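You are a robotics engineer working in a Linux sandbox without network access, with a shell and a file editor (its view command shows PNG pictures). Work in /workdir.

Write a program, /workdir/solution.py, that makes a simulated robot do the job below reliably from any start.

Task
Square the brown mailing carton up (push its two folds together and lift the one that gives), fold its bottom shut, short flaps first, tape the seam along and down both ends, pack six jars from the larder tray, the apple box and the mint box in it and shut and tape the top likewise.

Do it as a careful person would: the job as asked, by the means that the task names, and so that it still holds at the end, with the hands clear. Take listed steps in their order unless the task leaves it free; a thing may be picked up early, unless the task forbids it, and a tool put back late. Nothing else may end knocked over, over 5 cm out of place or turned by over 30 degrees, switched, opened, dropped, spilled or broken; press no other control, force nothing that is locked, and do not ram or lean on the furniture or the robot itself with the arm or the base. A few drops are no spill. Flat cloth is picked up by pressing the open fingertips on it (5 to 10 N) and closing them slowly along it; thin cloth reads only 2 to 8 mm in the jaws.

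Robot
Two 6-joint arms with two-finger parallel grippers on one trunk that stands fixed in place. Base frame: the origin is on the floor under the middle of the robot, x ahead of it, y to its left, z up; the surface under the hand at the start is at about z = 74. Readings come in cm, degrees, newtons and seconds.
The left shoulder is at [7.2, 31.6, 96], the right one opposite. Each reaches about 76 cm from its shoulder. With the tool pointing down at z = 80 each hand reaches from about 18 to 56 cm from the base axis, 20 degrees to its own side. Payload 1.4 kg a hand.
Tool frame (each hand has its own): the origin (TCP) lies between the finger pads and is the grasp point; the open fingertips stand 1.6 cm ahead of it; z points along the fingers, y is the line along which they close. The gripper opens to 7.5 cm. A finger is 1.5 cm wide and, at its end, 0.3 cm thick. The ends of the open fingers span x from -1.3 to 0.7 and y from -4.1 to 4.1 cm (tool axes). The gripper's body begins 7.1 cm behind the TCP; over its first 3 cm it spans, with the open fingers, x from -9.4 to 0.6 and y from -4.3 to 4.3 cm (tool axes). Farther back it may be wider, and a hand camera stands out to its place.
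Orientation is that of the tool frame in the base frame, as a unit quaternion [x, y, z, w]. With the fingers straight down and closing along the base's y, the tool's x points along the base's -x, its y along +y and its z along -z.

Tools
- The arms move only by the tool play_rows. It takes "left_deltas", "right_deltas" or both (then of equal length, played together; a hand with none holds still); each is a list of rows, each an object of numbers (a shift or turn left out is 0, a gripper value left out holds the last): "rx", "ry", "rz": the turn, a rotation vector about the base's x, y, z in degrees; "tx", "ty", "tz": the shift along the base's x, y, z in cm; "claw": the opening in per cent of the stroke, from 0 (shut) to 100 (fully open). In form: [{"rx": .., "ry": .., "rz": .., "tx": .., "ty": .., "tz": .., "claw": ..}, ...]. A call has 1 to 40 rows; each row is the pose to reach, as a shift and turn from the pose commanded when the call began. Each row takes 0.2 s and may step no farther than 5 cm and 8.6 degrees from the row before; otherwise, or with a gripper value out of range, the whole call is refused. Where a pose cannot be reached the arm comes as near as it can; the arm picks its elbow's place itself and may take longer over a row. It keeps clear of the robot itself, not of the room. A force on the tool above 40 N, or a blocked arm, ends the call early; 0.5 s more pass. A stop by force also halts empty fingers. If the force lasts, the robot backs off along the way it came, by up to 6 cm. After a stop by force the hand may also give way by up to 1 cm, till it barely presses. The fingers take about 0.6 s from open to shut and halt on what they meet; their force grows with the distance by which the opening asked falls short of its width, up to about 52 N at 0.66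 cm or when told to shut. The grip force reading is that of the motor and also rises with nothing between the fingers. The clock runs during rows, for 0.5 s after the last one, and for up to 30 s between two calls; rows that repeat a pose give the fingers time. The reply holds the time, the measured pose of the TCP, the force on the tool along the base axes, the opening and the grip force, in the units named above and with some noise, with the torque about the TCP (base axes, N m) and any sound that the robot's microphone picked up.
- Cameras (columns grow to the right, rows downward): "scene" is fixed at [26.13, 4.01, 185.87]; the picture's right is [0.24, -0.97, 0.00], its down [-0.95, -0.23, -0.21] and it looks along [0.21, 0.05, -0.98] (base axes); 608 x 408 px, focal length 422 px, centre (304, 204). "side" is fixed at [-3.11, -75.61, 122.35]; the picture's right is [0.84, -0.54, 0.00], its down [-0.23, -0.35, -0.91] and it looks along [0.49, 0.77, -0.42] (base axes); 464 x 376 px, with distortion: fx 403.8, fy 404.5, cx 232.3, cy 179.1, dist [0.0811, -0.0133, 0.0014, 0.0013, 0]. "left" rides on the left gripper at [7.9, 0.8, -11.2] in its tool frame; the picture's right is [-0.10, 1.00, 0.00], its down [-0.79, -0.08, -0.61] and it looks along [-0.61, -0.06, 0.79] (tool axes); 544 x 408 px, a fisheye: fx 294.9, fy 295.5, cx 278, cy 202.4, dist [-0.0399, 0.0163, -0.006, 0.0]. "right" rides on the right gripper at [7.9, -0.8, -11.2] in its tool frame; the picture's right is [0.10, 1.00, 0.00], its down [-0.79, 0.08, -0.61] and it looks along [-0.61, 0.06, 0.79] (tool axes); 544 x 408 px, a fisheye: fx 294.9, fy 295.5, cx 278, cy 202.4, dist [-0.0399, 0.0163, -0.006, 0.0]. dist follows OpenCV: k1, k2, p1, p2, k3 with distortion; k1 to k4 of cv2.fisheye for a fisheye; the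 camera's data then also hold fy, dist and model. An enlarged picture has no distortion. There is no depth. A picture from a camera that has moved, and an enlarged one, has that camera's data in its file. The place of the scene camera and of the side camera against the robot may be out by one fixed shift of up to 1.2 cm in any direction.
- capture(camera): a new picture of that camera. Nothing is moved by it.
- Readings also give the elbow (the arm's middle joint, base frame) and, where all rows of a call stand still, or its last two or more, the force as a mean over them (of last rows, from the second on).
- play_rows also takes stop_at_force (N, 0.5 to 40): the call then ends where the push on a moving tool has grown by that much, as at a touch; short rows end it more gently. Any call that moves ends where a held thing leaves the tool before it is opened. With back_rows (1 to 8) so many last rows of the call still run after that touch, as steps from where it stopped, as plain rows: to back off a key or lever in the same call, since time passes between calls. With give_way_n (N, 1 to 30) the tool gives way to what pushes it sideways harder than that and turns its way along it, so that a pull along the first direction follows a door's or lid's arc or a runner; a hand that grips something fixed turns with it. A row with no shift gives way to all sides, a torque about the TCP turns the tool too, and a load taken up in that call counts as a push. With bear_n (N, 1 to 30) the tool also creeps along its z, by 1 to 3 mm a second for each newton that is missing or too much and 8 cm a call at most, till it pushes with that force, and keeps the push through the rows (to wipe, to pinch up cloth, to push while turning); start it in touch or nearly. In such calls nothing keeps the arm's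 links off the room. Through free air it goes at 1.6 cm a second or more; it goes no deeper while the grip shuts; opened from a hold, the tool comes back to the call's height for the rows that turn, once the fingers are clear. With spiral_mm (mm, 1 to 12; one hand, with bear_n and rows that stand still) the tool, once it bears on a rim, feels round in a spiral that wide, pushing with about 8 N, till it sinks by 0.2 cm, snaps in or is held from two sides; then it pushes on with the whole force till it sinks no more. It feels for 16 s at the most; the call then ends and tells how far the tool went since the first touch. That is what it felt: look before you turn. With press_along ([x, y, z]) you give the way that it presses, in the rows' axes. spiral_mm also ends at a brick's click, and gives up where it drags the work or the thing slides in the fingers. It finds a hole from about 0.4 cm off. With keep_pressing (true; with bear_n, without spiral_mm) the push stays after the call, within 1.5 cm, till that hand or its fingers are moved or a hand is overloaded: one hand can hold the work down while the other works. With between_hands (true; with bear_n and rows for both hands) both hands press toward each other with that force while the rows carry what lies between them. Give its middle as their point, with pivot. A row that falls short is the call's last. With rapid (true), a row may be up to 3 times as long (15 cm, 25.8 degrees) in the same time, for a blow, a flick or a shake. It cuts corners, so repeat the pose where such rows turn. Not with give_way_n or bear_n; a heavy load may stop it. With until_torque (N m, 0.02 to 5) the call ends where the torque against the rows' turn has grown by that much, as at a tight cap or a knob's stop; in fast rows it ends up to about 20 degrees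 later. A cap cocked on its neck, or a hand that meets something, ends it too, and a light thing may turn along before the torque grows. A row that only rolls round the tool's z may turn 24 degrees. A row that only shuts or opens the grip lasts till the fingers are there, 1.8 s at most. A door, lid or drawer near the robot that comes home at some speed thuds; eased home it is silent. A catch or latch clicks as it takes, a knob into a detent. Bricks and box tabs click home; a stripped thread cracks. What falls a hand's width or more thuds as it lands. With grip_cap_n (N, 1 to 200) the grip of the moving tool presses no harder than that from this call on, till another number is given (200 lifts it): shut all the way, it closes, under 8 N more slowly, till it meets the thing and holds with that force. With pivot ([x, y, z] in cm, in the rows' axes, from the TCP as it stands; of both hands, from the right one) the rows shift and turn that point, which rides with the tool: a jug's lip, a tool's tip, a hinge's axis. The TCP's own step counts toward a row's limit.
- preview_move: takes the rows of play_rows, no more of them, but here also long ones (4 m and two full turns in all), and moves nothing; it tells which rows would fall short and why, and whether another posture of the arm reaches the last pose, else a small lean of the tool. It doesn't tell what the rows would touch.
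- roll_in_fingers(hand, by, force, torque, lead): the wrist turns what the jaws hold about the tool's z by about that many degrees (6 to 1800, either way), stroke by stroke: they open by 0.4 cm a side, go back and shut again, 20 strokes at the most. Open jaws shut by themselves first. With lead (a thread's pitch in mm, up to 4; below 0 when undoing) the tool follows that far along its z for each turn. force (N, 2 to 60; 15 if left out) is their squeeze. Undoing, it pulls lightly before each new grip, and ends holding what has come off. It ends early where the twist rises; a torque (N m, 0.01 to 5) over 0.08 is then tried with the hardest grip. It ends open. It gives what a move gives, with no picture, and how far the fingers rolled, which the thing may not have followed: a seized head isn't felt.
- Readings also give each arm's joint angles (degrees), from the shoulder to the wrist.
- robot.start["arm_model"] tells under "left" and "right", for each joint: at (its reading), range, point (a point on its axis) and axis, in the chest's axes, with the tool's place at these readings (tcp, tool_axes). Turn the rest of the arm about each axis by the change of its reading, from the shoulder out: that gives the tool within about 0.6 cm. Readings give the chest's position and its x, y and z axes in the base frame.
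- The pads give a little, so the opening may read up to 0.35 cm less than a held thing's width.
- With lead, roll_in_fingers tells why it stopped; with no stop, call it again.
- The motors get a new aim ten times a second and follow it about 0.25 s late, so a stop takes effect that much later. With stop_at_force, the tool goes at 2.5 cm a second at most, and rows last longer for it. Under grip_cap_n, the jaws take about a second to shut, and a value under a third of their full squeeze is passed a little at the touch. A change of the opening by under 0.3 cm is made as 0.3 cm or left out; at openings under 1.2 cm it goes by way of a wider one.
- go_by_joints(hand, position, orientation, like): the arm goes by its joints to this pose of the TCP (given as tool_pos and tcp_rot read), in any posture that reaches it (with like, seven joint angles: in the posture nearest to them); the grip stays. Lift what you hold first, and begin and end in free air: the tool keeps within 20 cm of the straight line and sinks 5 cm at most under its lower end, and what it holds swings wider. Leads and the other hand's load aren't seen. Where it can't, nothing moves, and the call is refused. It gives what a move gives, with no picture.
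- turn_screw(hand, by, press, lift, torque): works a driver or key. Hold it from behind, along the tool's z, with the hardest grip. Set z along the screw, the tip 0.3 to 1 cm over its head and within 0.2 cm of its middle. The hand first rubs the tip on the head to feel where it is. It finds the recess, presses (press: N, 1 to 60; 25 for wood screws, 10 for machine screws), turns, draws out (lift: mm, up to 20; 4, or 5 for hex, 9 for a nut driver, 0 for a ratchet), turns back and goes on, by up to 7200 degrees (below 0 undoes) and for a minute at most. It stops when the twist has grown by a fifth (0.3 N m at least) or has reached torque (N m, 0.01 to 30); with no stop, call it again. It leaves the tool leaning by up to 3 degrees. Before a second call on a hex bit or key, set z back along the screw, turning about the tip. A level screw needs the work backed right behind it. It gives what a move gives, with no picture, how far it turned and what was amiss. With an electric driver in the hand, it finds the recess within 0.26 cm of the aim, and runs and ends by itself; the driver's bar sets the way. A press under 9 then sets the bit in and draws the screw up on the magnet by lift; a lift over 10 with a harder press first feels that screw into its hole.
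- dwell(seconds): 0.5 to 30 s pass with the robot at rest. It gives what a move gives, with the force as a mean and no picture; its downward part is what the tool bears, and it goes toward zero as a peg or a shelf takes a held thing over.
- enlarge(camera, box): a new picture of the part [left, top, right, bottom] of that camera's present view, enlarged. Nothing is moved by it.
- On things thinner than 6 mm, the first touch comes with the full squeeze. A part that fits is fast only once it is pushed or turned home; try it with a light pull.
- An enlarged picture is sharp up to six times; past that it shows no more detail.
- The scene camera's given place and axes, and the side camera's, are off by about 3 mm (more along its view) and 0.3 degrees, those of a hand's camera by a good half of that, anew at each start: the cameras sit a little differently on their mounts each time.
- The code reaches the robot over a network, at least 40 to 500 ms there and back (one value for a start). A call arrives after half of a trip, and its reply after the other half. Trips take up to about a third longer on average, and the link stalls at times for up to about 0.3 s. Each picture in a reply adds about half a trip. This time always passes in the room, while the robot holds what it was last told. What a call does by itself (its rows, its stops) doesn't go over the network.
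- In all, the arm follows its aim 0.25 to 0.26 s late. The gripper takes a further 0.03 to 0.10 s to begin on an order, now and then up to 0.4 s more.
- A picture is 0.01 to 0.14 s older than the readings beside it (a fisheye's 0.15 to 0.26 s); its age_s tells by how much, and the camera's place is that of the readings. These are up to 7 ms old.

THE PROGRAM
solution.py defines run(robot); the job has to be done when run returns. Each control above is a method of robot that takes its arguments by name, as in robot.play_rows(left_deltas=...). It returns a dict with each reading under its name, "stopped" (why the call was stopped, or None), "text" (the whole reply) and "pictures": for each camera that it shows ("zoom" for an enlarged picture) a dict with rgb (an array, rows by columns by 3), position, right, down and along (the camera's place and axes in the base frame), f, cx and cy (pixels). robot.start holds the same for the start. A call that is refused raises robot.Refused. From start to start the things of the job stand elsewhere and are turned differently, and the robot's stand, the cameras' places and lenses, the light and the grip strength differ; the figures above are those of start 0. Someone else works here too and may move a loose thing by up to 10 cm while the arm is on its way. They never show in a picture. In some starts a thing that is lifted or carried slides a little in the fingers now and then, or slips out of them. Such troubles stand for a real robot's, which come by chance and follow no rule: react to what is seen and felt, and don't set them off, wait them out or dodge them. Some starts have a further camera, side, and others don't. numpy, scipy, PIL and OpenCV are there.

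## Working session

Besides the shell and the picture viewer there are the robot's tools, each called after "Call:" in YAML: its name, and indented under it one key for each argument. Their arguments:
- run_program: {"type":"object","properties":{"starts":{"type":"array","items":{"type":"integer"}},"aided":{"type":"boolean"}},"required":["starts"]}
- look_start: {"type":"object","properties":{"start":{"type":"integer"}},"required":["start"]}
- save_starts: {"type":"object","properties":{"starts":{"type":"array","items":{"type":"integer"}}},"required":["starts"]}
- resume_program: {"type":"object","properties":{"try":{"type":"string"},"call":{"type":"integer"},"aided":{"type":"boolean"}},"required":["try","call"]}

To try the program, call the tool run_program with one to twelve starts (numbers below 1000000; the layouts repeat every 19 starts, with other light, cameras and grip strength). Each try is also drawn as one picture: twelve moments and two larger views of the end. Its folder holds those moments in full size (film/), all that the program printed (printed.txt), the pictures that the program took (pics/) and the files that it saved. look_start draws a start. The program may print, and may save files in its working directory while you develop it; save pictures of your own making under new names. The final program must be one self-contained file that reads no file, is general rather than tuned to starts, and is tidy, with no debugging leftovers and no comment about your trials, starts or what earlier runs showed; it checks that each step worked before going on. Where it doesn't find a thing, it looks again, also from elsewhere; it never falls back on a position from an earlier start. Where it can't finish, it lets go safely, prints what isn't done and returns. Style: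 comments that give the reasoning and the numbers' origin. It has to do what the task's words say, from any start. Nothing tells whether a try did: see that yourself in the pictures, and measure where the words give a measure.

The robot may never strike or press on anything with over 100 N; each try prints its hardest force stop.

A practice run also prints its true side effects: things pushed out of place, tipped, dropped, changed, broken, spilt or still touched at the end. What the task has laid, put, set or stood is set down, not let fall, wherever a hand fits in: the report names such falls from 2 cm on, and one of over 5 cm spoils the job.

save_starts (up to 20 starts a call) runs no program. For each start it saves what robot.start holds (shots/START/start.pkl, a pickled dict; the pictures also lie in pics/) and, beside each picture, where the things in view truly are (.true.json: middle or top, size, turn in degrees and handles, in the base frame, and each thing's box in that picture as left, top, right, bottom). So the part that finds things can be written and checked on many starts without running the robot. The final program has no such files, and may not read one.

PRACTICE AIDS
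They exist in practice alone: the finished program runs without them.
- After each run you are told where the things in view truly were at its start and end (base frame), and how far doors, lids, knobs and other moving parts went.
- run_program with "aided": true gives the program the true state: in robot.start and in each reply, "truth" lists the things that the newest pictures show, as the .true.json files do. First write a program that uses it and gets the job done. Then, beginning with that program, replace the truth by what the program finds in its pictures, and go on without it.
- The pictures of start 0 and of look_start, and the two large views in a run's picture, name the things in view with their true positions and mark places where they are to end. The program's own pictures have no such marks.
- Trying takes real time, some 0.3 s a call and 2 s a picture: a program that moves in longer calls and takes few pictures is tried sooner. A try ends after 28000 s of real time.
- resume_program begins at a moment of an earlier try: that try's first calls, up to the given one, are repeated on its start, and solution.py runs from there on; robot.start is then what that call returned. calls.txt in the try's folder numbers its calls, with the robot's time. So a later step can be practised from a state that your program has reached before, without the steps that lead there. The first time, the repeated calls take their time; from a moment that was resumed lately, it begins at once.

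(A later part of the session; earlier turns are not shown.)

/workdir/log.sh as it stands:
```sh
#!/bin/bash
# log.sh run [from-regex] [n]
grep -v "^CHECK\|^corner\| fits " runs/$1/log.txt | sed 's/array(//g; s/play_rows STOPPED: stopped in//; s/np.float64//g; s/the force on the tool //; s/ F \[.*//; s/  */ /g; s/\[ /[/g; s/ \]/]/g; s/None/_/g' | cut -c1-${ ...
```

```bash
cd /workdir; ./log.sh 085_start222 "===== 6" 400 170 | grep -v "roller\|heard: rip\|C [SU]\|LIMIT\|jar\|short\|askew" | head -50; echo; ./log.sh 086_start229 "===== 6" 90 190 | grep -v "askew\|C S"
```

```text
===== 6 tape the bottom call 146 t 0
[148] 298s search tape gun fisheye moved [0. -0.5] up [0. 0. 1.] 
[155] 312s hub [0.04 0. 0.19] 0.47
 [156] row 7 (right hand): the held thing left the tool; the commanded pose is now the
 [156] | heard: thud
[156] 316s MISHAP a thing slipped out of the right hand
[170] 336s search tape gun F scene moved [11.4 -16.9] up [0.4 -0.9 0.] 
[175] 336s search apple box F scene moved [-0. -0.] up [0. 0. 1.] 
[180] 336s search mint box F scene moved [-0. -0.] up [0. 0. 1.] 
[180] 336s right gun [64.33 -35.21 79.34] [0.35 -0.94 0.] True
[180] 336s shift tape gun 1 True 1.44 ('right', [33.8, -39.5, 78.3]), [0.1, -0.4, 0.9]))
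[199] 375s search tape gun F scene moved [0. 0.5] up [0. 0. 1.] 
[199] 375s right gun [32.47 -37.17 76.9] [0. 0. 1.] True
[203] 389s level second -0.42 -0.12
[205] 392s search tape gun fisheye moved [-0. 0.] up [0. 0. 1.] 
[212] 405s hub [0.11 0. -0.45] 0.47
 [230] | heard: snap
[230] 440s strip True 1.0
===== 7 turn the carton over call 243 t 472
[268] 519s C L at (43.6 -5.4 114) moved [-0.1 0. -0.1] -1 s 34/0.31 A [0, 0, 0, 0] sk 0 
[270] 528s C L at (43.6 -5.4 114) moved [0. 0. 0.] -0 s 35/0.32 A [0, 0, 0, 0] sk 0 
===== 14 pack the apple box call 381 t 734
[384] 741s search apple box fisheye moved [-0.1 0.2] up [0. 0. 1.] 
[398] 768s search apple box fisheye moved [0.3 0.5] up [0. -0. 1.] 
[398] 768s packed apple box [0.13 -0.59 0.]
===== 15 pack the mint box call 399 t 770
[399] 770s shift mint box 12 True 1.96 ('right', [44. , -39. , 77.6]), [0., 0., 1.]))
[401] 776s search mint box fisheye moved [-0.1 0.2] up [0. 0. 1.] 
[405] 783s MISHAP a thing slipped out of the right hand
[417] 795s search mint box F scene moved [-0.2 0.] up [0. 0. 1.] 
[417] 795s right gun [33.67 -35.6 76.9] [0. 0. 1.] True
[418] 799s shift mint box 12 True 2.07 ('right', [44. , -39. , 77.6]), [0., 0., 1.]))
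[420] 805s search mint box fisheye moved [-0.2 -0.1] up [0. 0. 1.] 
[432] 826s search mint box fisheye moved [-0.1 0.2] up [0. 0. 1.] 
[446] 853s search mint box fisheye moved [-0.1 0.6] up [0. 0. 1.] 
[446] 853s packed mint box [0.5 -0.29 0.]
===== 16 fold the top shut call 447 t 855
 [473] row 9 (left hand): the held thing left the tool; the commanded pose is now the 
 [473] | the right forearm leant on something, up to 9 N
[481] 930s level first -0.09 0.22
[492] 949s level second -0.37 0.19
===== 17 tape the top call 493 t 950
[495] 955s search tape gun fisheye moved [0.3 0.6] up [0. 0. 1.] 
[502] 967s hub [0.08 -0.04 -0.07] 0.47
 [521] | heard: snap
[521] 1002s strip True 1.0
===== 18 put the tape gun back call 534 t 1033
[534] 1033s shift tape gun 12 True 2.45 ('right', [56.3, -22.5, 76.9]), [0., 0., 1.]))
[536] 1039s search tape gun fisheye moved [0.1 0.1] up [0. 0. 1.] 
[548] 1062s search tape gun scene moved [-0.1 -0.1] up [0. 0. 1.] 

===== 6 tape the bottom call 151 t 0
[153] 298s search tape gun fisheye moved [0.1 0.4] up [0. 0. 1.] 
[160] 310s hub [0.16 -0.08 -0.1] 0.45
 [161] row 7 (right hand): the held thing left the tool; the commanded pose is now the
[161] 314s MISHAP a thing slipped out of the right hand
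[177] 335s search tape gun F scene moved [14. -19.5] up [0.4 -0.9 0.] 
[184] 335s search apple box F scene moved [-0. -0.] up [0. 0. 1.] 
[191] 335s search mint box F scene moved [-0. -0.] up [0. 0. 1.] 
[191] 335s right gun [66.89 -38.82 79.34] [0.35 -0.94 0.] False
[191] 335s drag right [66.89 -38.82 84.69] [0. 6. 0.] [0.43 -0.25 -0.87] 3.04
[211] 366s search tape gun F scene moved [-0.9 -6.1] up [0.4 -0.9 0.] 
[211] 366s right gun [66.71 -38.42 79.34] [0.35 -0.94 0.] False
[211] 366s drag right [66.71 -38.42 84.69] [2.59 9.66 0.] [0.5 -0. -0.87] 3.43
[233] 395s search tape gun F scene moved [-4.6 -6.4] up [0.4 -0.9 0.] 
[233] 395s right gun [65.65 -34.9 79.34] [0.35 -0.94 0.] True
[233] 395s shift tape gun 1 True 1.26 ('right', [39.7, -35.8, 78.3]), [0.1, -0.4, 0.9]))
 [240] row 22 (right hand): the held thing left the tool; the commanded pose is now th
[240] 421s MISHAP a thing slipped out of the right hand
[256] 437s search tape gun F scene moved [-2.4 -0.6] up [0. 0. 1.] 
[263] 437s search apple box F scene moved [-5.6 -0.4] up [0. 1. 0.] 
[270] 437s search mint box F scene moved [4.1 -0.8] up [0. 1. 0.] 
[270] 437s right gun [37.92 -37.23 76.9] [0. 0. 1.] True
[274] 459s level second -0.74 -0.01
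[276] 463s search tape gun fisheye moved [0.2 -0.1] up [0. 0. 1.] 
 [281] row 31 (right hand): the held thing left the tool; the commanded pose is now th
 [281] | heard: thud
[281] 479s MISHAP a thing slipped out of the right hand
[297] 499s search tape gun F scene moved [1.9 -6.4] up [0. 0.1 -1.] 
[304] 499s search apple box F scene moved [0. -0.] up [0. 1. 0.] 
[311] 499s search mint box F scene moved [0. -0.] up [0. 1. 0.] 
[311] 499s right gun [55.05 -36.5 76.7] [0.01 0.05 -1.] True
[311] 499s shift tape gun 1 False -inf _
[311] 499s MISHAP the tape gun is out of reach
[314] 517s right gun [55.05 -36.5 76.7] [0.01 0.05 -1.] True
[314] 517s shift tape gun 1 False -inf _
[314] 517s MISHAP the tape gun is out of reach
FAILED 6 tape the bottom the tape gun is out of reach
[316] T : 
[317] 517s right gun [55.05 -36.5 76.7] [0.01 0.05 -1.] True
[317] 517s shift tape gun 1 False -inf _
[317] 517s MISHAP the tape gun is out of reach
[317] 517s shift tape gun 1 False -inf _
[317] 517s MISHAP the tape gun is out of reach
[318] 517s right gun [55.05 -36.5 76.7] [0.01 0.05 -1.] True
[318] 517s shift tape gun 1 False -inf _
[318] 517s MISHAP the tape gun is out of reach
```

View /workdir/runs/086_start229/film.png

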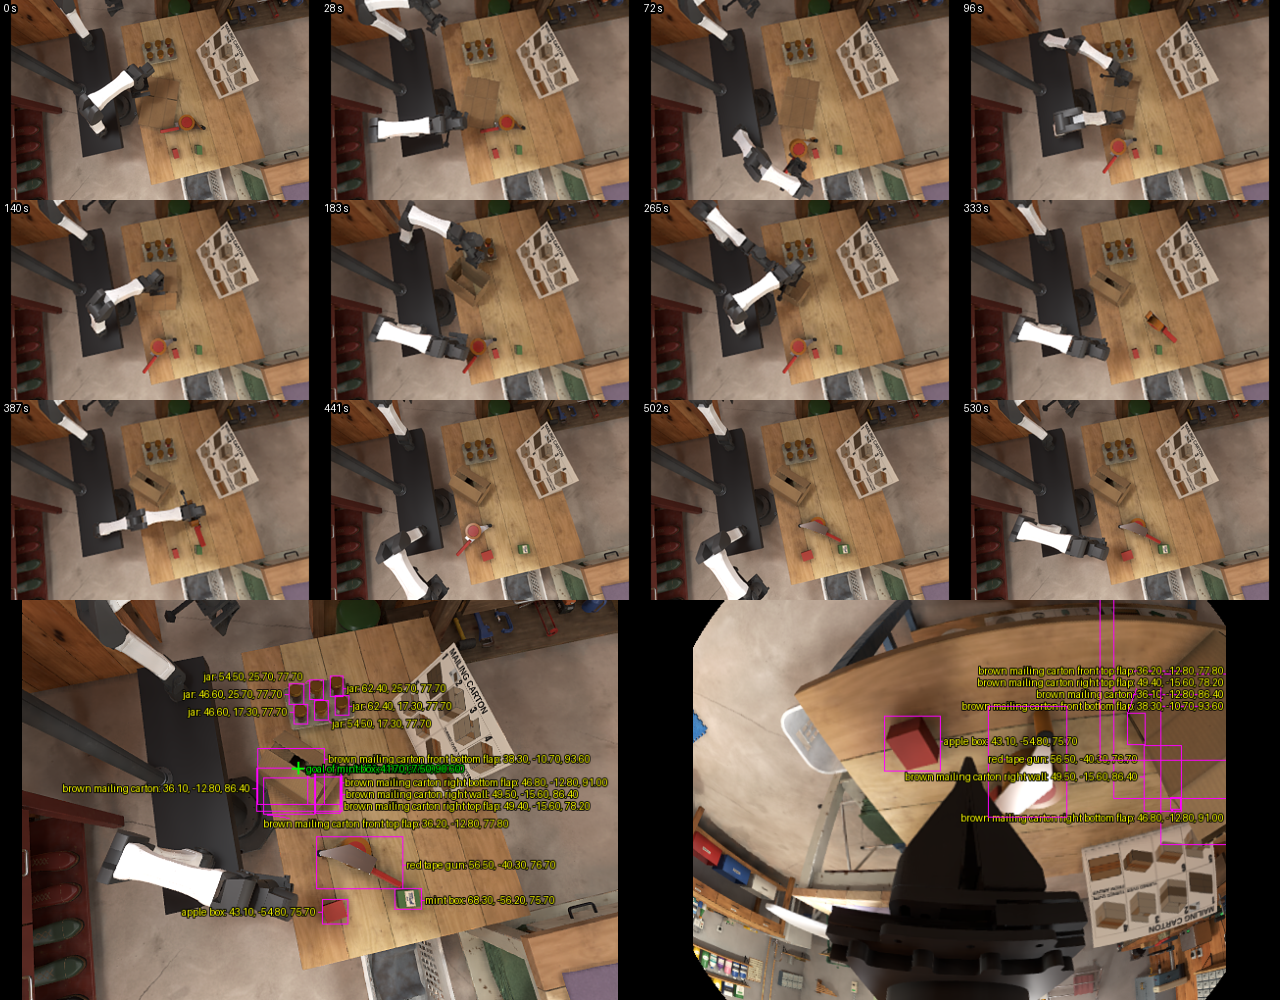

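```bash
cd /workdir && wc -l src/*.py && cat src/h_bench.py
```

```text
   327 src/a_base.py
   293 src/b_robot.py
   112 src/c_see.py
   253 src/c_things.py
   115 src/d_calib.py
   274 src/dev.py
   350 src/e_world.py
   128 src/e_xfit.py
    74 src/f_plan.py
   108 src/g_strip.py
   366 src/h_bench.py
   644 src/i_job.py
  3044 total


# ------------------------------------------------------------ handling things

PARK = {s: Pose((14, 56 * hand_sign(s), 98), down(60 * hand_sign(s))) for s in SIDES}
READY = {s: Pose((27, 42 * hand_sign(s), 100), down(20 * hand_sign(s), 15)) for s in SIDES}
BOXES = {"apple box": "red", "mint box": "green"}


class Bench:
    """What stands on the bench, and the handling of single things."""

    def __init__(self, robot):
        self.rig = Rig(robot)
        self.things = self.rig.obstacles
        self.in_hand = {}

    @property
    def carton(self):
        return self.things["carton"]

    def loose(self, kind=Thing):
        return [t for t in self.things.values() if isinstance(t, kind)]

    # ---- looking

    def map(self):
        bench = map_bench(self.rig)
        middle = bench.seen & (np.abs(bench.points[..., 1]) < 45) & (np.abs(bench.points[..., 0] - 55) < 20)
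        bench.wood = self.rig.wood["scene"] = wood_tint(bench.rgb[middle])
        return bench

    def survey(self):
        rig = self.rig
        rig.move(**PARK, step=4.5, turn=8.2)
        bench = self.map()
        inside = np.abs(find_flat_carton(bench).inv()(bench.points))
        calibrate(rig, bench, bench.seen & ((inside[..., 0] > FLAT_WIDE / 2 + 3) | (inside[..., 1] > FLAT_LONG / 2 + 3)))
        self.corner = vec(*find_bench_edges(bench))
        # The instruction card stands at the back of the bench, 52 cm or more behind its edge.
        self.things["card"] = Block(Pose((self.corner[0] + 57, 0, TABLE)), (10, 200, 70))
        rig.move(**PARK, step=4.5, turn=8.2)
        self.take_stock(self.map())

    def support(self, points):
        """How far these points are inside the bench's front edge and right end."""
        return np.min(np.atleast_2d(points)[:, :2] - self.corner)

    def on_bench(self, point, depth=56):
        """The things of the job stand within 50 cm of the bench's edge and 112 cm of its right end; a fall may add 6."""
        return self.support(point) > 0 and np.all(point[:2] < self.corner + (depth, depth + 62))

    def take_stock(self, bench):
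        """Finds the things of the job on a map of the bench."""
        def find(things, floor=TABLE, others=()):
            fits = things[0].rests[0].sightings(bench, vec(*self.corner + (25, 56), TABLE), 56, floor, others)
            poses = [pose for _, pose in fits if self.on_bench(pose.p, 50)]
            if len(poses) < len(things):
                raise Failed("cannot find the " + things[-1].name)
            for thing, pose in zip(things, poses):
                self.things[thing.name], thing.pose = thing, pose
            return things

        self.things["carton"] = tube(find_flat_carton(bench), FLAT)
        gun = find([Gun("tape gun")])
        places_ = [jar.centre for jar in find([Jar("jar %d" % k) for k in range(1, 7)], TABLE + TRAY_FLOOR, gun)]
        low, high = np.min(places_, 0)[:2], np.max(places_, 0)[:2]
        self.things["tray"] = Block(Pose((*(low + high) / 2, TABLE + 0.7)), (*high - low + 10, 1.4))
        for name, colour in BOXES.items():
            find([Box(name, colour)], TABLE, gun)

    def over_carton(self, point):
        return not self.carton.lying and np.all(np.abs(self.carton.pose.inv()(point)[:2]) < (HALF_LONG, HALF_WIDE))

    def in_carton(self, point):
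        return self.over_carton(point) and self.carton.height == ON_BOTTOM and self.carton.angles[FIRST] < 30

    def in_tray(self, point):
        """How far a point is inside the tray's rim."""
        tray = self.things["tray"]
        return np.min((tray.half - np.abs(tray.pose.inv()(point)))[:2])

    def floor_under(self, point):
        if self.over_carton(point):
            return TABLE + (FLOOR if self.in_carton(point) else self.carton.height + 0.25)
        return TABLE + TRAY_FLOOR * (self.in_tray(point) > 0)

    def search(self, thing, view, near, half, fallen=False):
        """Where a view shows a thing within half cm of a place, not counting the others: None if it doesn't."""
        others = [t for t in self.loose() if t is not thing and not t.fallen]
        hidden = [t for t in others if fallen or not isinstance(t, type(thing))]
        floor, fits = TABLE if fallen else self.floor_under(near), []
        for rest in thing.rests if fallen else [thing.rest]:
            for score, pose in rest.sightings(view, near, half, floor, hidden, [thing.pose] * (not fallen), self.on_bench):
                centre = pose(thing.middle)
                if self.on_bench(centre) and all(np.linalg.norm(centre - t.centre) > 3 for t in others):
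                    # Of the poses that look the same, the one nearest to the last; and on the surface that is there.
                    turn = rotvec(thing.pose.R @ pose.R.T)[2] * (rest is thing.rest)
                    pose = pose.turned(EZ, rest.period * round(turn / rest.period) if rest.period else turn, centre)
                    sight = centre - view.pose.p
                    fits.append((score, pose.shifted(sight / sight[2] * (self.floor_under(centre) - floor))))
        self.note("fits", thing.name, [(round(float(s), 2), p(thing.middle).round(1).tolist()) for s, p in fits[:6]])
        return max(fits, key=lambda f: f[0] if fallen else -change(f[1], thing.pose), default=(0, None))[1]

    def clear_view(self, poses):
        for side, arm in self.rig.arms.items():
            if not arm.push.any():
                self.rig.travel(side, poses[side])

    def wide_views(self, near):
        """Views of the bench with the place that each is searched round: from above, then from a hand held high."""
        self.clear_view(PARK)
        yield self.map(), vec(*self.corner + (25, 56), TABLE), 62
        for point in [near] + [vec(self.corner[0] + 28, y, TABLE) for y in (-55, -20, 20, 50)]:
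            side = SIDES[int(point[1] < 0)]
            toward = heading(point - vec(6, 30 * hand_sign(side), 0))
            self.make_way(side)
            self.rig.travel(side, eased(side, Pose((*(point - 8 * level(toward))[:2], 101), down(toward))), 100)
            yield self.rig.look(side), point, 28

    def refind(self, thing, side=None):
        """Looks where a thing is now, and tells how far it has moved: from the hand over it, else from above with the
        hands out of the way, and at last all over the bench, in whatever way it may lie."""
        rig, found = self.rig, None
        if side and not thing.fallen:
            found = self.search(thing, rig.look(side), thing.centre, 7)
        if found is None and not thing.fallen:
            self.clear_view(READY)
            found = self.search(thing, rig.close_up(thing.centre, 26), thing.centre, 20)
        if found is None:
            thing.fallen = True
            found = next(filter(None, (self.search(thing, *view, True) for view in self.wide_views(thing.centre))), None)
        if found is None:
            raise Failed("cannot find the " + thing.name)
        moved, thing.pose, thing.fallen = change(thing.pose, found), found, False
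        return moved

    # ---- room

    def margins(self, work, ignore=()):
        """One by one: the support, the room to the joint limits (4 degrees count as 1 cm), and the distance to other things."""
        if len(work.feet):
            yield self.support(work.feet)
        for side, pose, _ in work.holds:
            yield self.rig.arms[side].room(pose) / 4
            yield own_room(side, pose)
        others = [thing for name, thing in self.things.items() if name not in ignore]
        for balls in itertools.chain(work.shapes, (arm_and_hand(*hold) for hold in work.holds)):
            yield min(thing.distance(balls) for thing in others)

    def opening(self, thing, grip, pose):
        """The claw for going round a thing; there is little room in the carton."""
        return claw_for(thing.jaws(grip) + (1.2 if self.in_carton(pose(thing.middle)) else 3))

    def reach(self, side, thing, grip, pose=None):
        """The margins for taking a thing by a grip, or for setting it down so at another place."""
        pose = pose or thing.pose
        hold, claw = pose @ grip, self.opening(thing, grip, pose)
        hand = placed(hold, hand_shape(round(STROKE * claw / 100, 1)))
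        yield 5 * (np.min(hand[:, 2] - hand[:, 3]) - TABLE)       # half a centimetre over the bench is ample
        yield from self.margins(Work([(side, hold.shifted(rise * EZ), claw) for rise in (0, HOVER)], [], []), (thing.name, "tray", "bench"))

    def handiest(self, side, thing, grips, pose=None):
        """The first of these grips that is handy, or else the best one; and its margin."""
        return best(grips, lambda g: self.reach(side, thing, g, pose), 1.0)

    def free_places(self, thing, rests, count=40):
        """Poses in which a thing would have room on the bench or on the tray, the nearest first."""
        others = [t for name, t in self.things.items() if name not in (thing.name, "tray", "bench")]
        radius = np.linalg.norm(thing.balls[:, :3] - thing.middle, axis=1).max()
        near = Pose((min(thing.centre[0], 42), thing.centre[1], TABLE))
        points = (p.p for p in places(np.arange(20, 61, 3), np.arange(-60, 61, 3), [0], near))
        points = (p for p in points if self.support(p) > 5 and abs(self.in_tray(p)) > 3.2 and not self.over_carton(p)
                  and min(t.distance(np.array([[*p + 3 * EZ, min(radius, 6)]])) for t in others) > 1.5)
        for point in itertools.islice(points, count):
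            for rest, yaw in itertools.product(rests, range(0, 360, 30)):
                pose = place(*point[:2], yaw, self.floor_under(point)) @ rest.pose
                if min(t.distance(thing.shape(pose)) for t in others) > 1.5:
                    yield pose

    # ---- taking and putting

    def take(self, side, thing, grips):
        """Lifts a thing by the first grip that is handy, and tells which that was; None if there is none."""
        rig, arm, rest, misses = self.rig, self.rig.arms[side], thing.rest, 0
        for _ in range(6):
            grip, margin = self.handiest(side, thing, grips)
            if margin < 0.4 or thing.rest is not rest:
                return None
            claw, above = self.opening(thing, grip, thing.pose), backed_off(thing.pose @ grip, HOVER)
            rig.travel(side, above, claw)
            # A gun on edge is placed better by the scene camera than by the hand's slanting view.
            if not isinstance(rest, Askew) and self.refind(thing, side) > 1.2:
                continue
            hold = thing.pose @ grip
            rig.travel(side, above, claw)
            rig.move(**{side: backed_off(hold, 3.5)}, step=2)
            if not rig.move(**{side: hold}, step=1, hold=1, stop_at_force=18):
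                rig.move(**{side: hold}, claw=0, hold=2, grip_cap_n=thing.squeeze)
                if abs(arm.gap - thing.jaws(grip)) < 0.6:
                    thing.home = thing.home or thing.pose
                    self.in_hand[side] = self.things.pop(thing.name), grip
                    arm.carry(thing.shape(grip.inv()), grip.inv()(thing.middle), thing.weight, arm.gap)
                    rig.move(**{side: hold.shifted(HOVER * EZ)}, step=2)
                    return grip
            rig.move(**{side: arm.aim}, claw=claw, hold=1, grip_cap_n=200)
            rig.move(**{side: backed_off(hold, HOVER)}, step=2)
            thing.fallen, misses = True, misses + 1
            if misses == 2:
                break
            self.refind(thing)
        raise Failed("cannot get hold of the " + thing.name)

    def lower(self, side, hold):
        """Sinks a held thing to just over its place; tells whether it got there, or nearly so if it hangs lower than it did."""
        touched = self.rig.move(**{side: hold.shifted(0.8 * EZ)}, step=1.5, stop_at_force=14)
        return not touched or self.rig.arms[side].at.p[2] - hold.p[2] < self.in_hand[side][0].slack

    def let_go(self, side, pose, opening=2.0):
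        """Stands the held thing down from just over its place, opens the fingers and lifts them off it."""
        rig, arm = self.rig, self.rig.arms[side]
        thing, grip = self.in_hand.pop(side)
        hold = pose @ grip
        arm.carry()
        self.things[thing.name], thing.pose = thing, pose
        # Heights are known to 0.35 cm; the arm yields by that much at about 6 N.
        hold = Pose((*hold.p[:2], max(hold.p[2] - 0.3, arm.aim.p[2] - (0.2 if arm.adrift else 1.1))), hold.R)
        rig.move(**{side: hold}, step=0.5, hold=1)
        rig.move(**{side: arm.aim}, claw=claw_for(thing.jaws(grip) + opening), hold=2, grip_cap_n=200)
        rig.move(**{side: backed_off(hold, 3)}, step=2)

    def put(self, side, pose, anyhow=False):
        """Sets the held thing down at a pose; anyhow, on whatever it meets there."""
        thing, grip = self.in_hand[side]
        hold, self.rig.arms[side].held = pose @ grip, thing.shape(grip.inv())
        self.rig.travel(side, hold.shifted(HOVER * EZ))
        if not self.lower(side, hold) and not anyhow:
            raise Failed("something is in the way of the " + thing.name)
        self.let_go(side, pose)
        self.rig.move(**{side: backed_off(self.rig.arms[side].aim, HOVER - 3)})

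    def usable(self, thing, pose, holds=None):
        """Those of the holds (side, grip), or of all that there are, by which a thing can be handled at this pose."""
        holds = itertools.product(SIDES, thing.grips()) if holds is None else holds
        return (hold for hold in holds if all(m > 0.5 for m in self.reach(hold[0], thing, hold[1], pose)))

    def make_way(self, side):
        """Takes the other hand aside, unless it holds something down."""
        other = SIDES[side == "left"]
        if not self.rig.arms[other].push.any():
            self.rig.travel(other, READY[other])

    def shift(self, thing, goals):
        """Moves a thing to one of these poses and tells so; or else to a place where it can be gripped anew to get there."""
        def best_move(poses):
            return best(((pose, hold) for pose in poses for hold in now), lambda m: itertools.chain(
                self.reach(m[1][0], thing, m[1][1], m[0]), self.reach(m[1][0], thing, m[1][1])), 1.2)

        now = list(self.usable(thing, thing.pose))
        move, margin = best_move(goals)
        direct = margin > 0.5
        if now and not direct:
            last = list({h: 0 for goal in goals[::1 + len(goals) // 12] for h in self.usable(thing, goal)})
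            move, margin = best_move(p for p in self.free_places(thing, thing.rests[:2]) if any(self.usable(thing, p, last)))
        self.note("shift", thing.name, len(now), direct, margin, move and (move[1][0], move[0](thing.middle).round(1), move[0].R[2].round(1)))
        if margin <= 0.5:
            raise Failed("the %s is out of reach" % thing.name)
        pose, (side, grip) = move
        self.make_way(side)
        if self.take(side, thing, [grip]) is None:
            return False
        self.put(side, pose)
        return direct

    def bring(self, thing, goal):
        if change(thing.pose, goal) > 2 and not any(self.shift(thing, [goal]) for _ in range(4)):
            raise Failed("the %s cannot be brought to its place" % thing.name)

    def fetch(self, side, thing, grips):
        """Lifts a thing by one of these grips; if it lies on its side or too far off, it is first set down anew."""
        for _ in range(4):
            grip = thing.rest is thing.rests[0] and self.take(side, thing, grips)
            if grip:
                return grip
            goals = (p for p in self.free_places(thing, thing.rests[:1]) if self.handiest(side, thing, grips, p)[1] > 0.9)
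            self.shift(thing, list(itertools.islice(goals, 200)))
        raise Failed("the %s is out of reach" % thing.name)

    # ---- righting a fallen tape gun

    def drag(self, gun):
        """Rubber fingertips on the roll hold better than the gun does on the bench: draws it to where it can be gripped."""
        def room(shift):
            poses = [gun.pose.shifted(t * shift) for t in (0.4, 0.7, 1)]
            yield from self.margins(Work([], [gun.shape(p) for p in poses], poses[-1](np.array([HUB, gun.middle]))), (gun.name, "bench"))
            # Failing that, it is drawn toward the middle of the arms' reach.
            yield 2 if any(self.usable(gun, gun.pose.shifted(0.8 * shift), holds)) else 1 - abs((gun.centre + shift)[0] - 40) / 40

        def margins(hold):
            side, first = hold
            yield from self.margins(Work([(side, first.shifted(d), 0) for d in (0 * EZ, shift, 4 * EZ)], [], []), (gun.name,))
            yield 2 * gun.distance(arm_and_hand(side, first.shifted(2 * EZ), 0))

        rig, holds = self.rig, list(itertools.product(SIDES, gun.grips()))
        shift, spare = best((d * level(h) for d in (6, 10, 14, 18) for h in range(0, 360, 15)), room)
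        top = gun.pose(HUB) + (GUN_Z * abs(gun.pose.R[2, 2]) + ROLL_RADIUS * np.linalg.norm(gun.pose.R[2, :2])) * EZ
        (side, first), margin = best(((side, tip_at(top, down(toward + roll, lean, toward))) for lean in range(0, 61, 10)
                                      for side in SIDES for toward in range(-90, 91, 30) for roll in (0, 45, -45, 90, -90)), margins)
        self.note("drag", side, top, shift, first.R[:, 2], margin)
        if margin < 0.5 or spare < -1:
            raise Failed("the tape gun is out of reach")
        self.make_way(side)
        rig.travel(side, first.shifted(4 * EZ), 0)
        rig.move(**{side: first.shifted(2 * EZ)}, step=1)
        first = first.shifted((rig.feel({side: first.shifted(0.8 * EZ)}, most=2.3).get(side, -2) + 0.8) * EZ)
        rig.move(**{side: first}, push=-7 * EZ, rows=2)
        rig.move(**{side: first.shifted(shift)}, push=6 * unit(shift) - 7 * EZ, step=1)
        rig.move(**{side: first.shifted(shift + 5 * EZ)}, push=0)
        gun.pose = gun.pose.shifted(shift)

    def right_gun(self, gun):
        """Brings the gun to lie on its plate within reach. Set down at up to 50 degrees from that, it goes over by itself;
        from its hub it gets there by way of its roll."""
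        def roomy(pose):
            return any(all(m > 2 for m in self.reach(side, gun, grip, pose)) for side in SIDES for grip in (HANDLE_GRIPS[0], TAPE_GRIP))

        for _ in range(7):
            handy = any(self.usable(gun, gun.pose))
            self.note("right gun", gun.pose(HUB), gun.pose.R[2], handy)
            if handy and gun.rest is gun.rests[0]:
                return
            if handy:
                flat = list(filter(roomy, self.free_places(gun, gun.rests[:1], 60)))
                angles = (0, 22, 36, 50, 90) if gun.pose.R[2, 2] < -0.4 else (0, 22, 36, 50)
                self.shift(gun, [tilted(pose, angle) for angle in angles for pose in flat])
            else:
                self.drag(gun)
            gun.fallen = True
            self.refind(gun)
        raise Failed("the tape gun cannot be laid on its plate")

    def withdraw(self, side):
        """Frees a hand and takes it clear. What it still holds is set down; what it has lost is noted as fallen."""
        rig, arm = self.rig, self.rig.arms[side]
        arm.contact = TIP
        if side in self.in_hand and arm.jaws and not arm.lost_load():
            thing, grip = self.in_hand[side]
            thing.pose = arm.at @ grip.inv()
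            rig.move(**{side: arm.aim.shifted(2 * EZ)}, push=0, step=1)
            pose, margin = best(self.free_places(thing, thing.rests), lambda p: self.reach(side, thing, grip, p), 1.2)
            self.put(side, pose if margin > 0.4 else thing.home, anyhow=True)
        elif side in self.in_hand:
            thing, grip = self.in_hand.pop(side)
            self.things[thing.name], thing.fallen = thing, True
            thing.pose = place(*(arm.at @ grip.inv()).p[:2], 0) @ thing.rests[0].pose
        pinching = arm.gap > 0.15 and arm.claw < 1
        arm.carry()
        if pinching or arm.adrift or arm.push.any():
            rig.move(**{side: arm.aim}, claw=claw_for(arm.gap + 1.2) if pinching else None, push=0, rows=3, grip_cap_n=200)
            # Flaps spring up round the fingers that leave them, so over the carton the hand rises till it is clear of any.
            tip, rise = arm.at(TIP), 2.5
            if "carton" in self.things and self.over_carton(tip):
                rise = max(rise, TABLE + self.carton.height + HINGE_TO_EDGE + 1.5 - tip[2])
            rig.move(**{side: eased(side, arm.aim.shifted(rise * EZ), room=2)}, step=1, hold=1)
            arm.catch_up()
        rig.travel(side, READY[side])
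```

```bash
cd /workdir && ls runs | tail -20; cat exp/x.py; cat exp/all.py
```

```text
081_start204
081_start208
081_start214
081_start217
082_start204
083_start204
084_start218
084_start219
084_start220
084_start221
084_start222
084_start223
084_start224
084_start225
084_start226
084_start227
084_start228
084_start229
085_start222
086_start229
def run(robot):
    run_,k=find_ck(robot)
    resume(robot,18 if '222' in run_ else 6 if k<7 else 17)
def run(robot):
    resume(robot,99)
```

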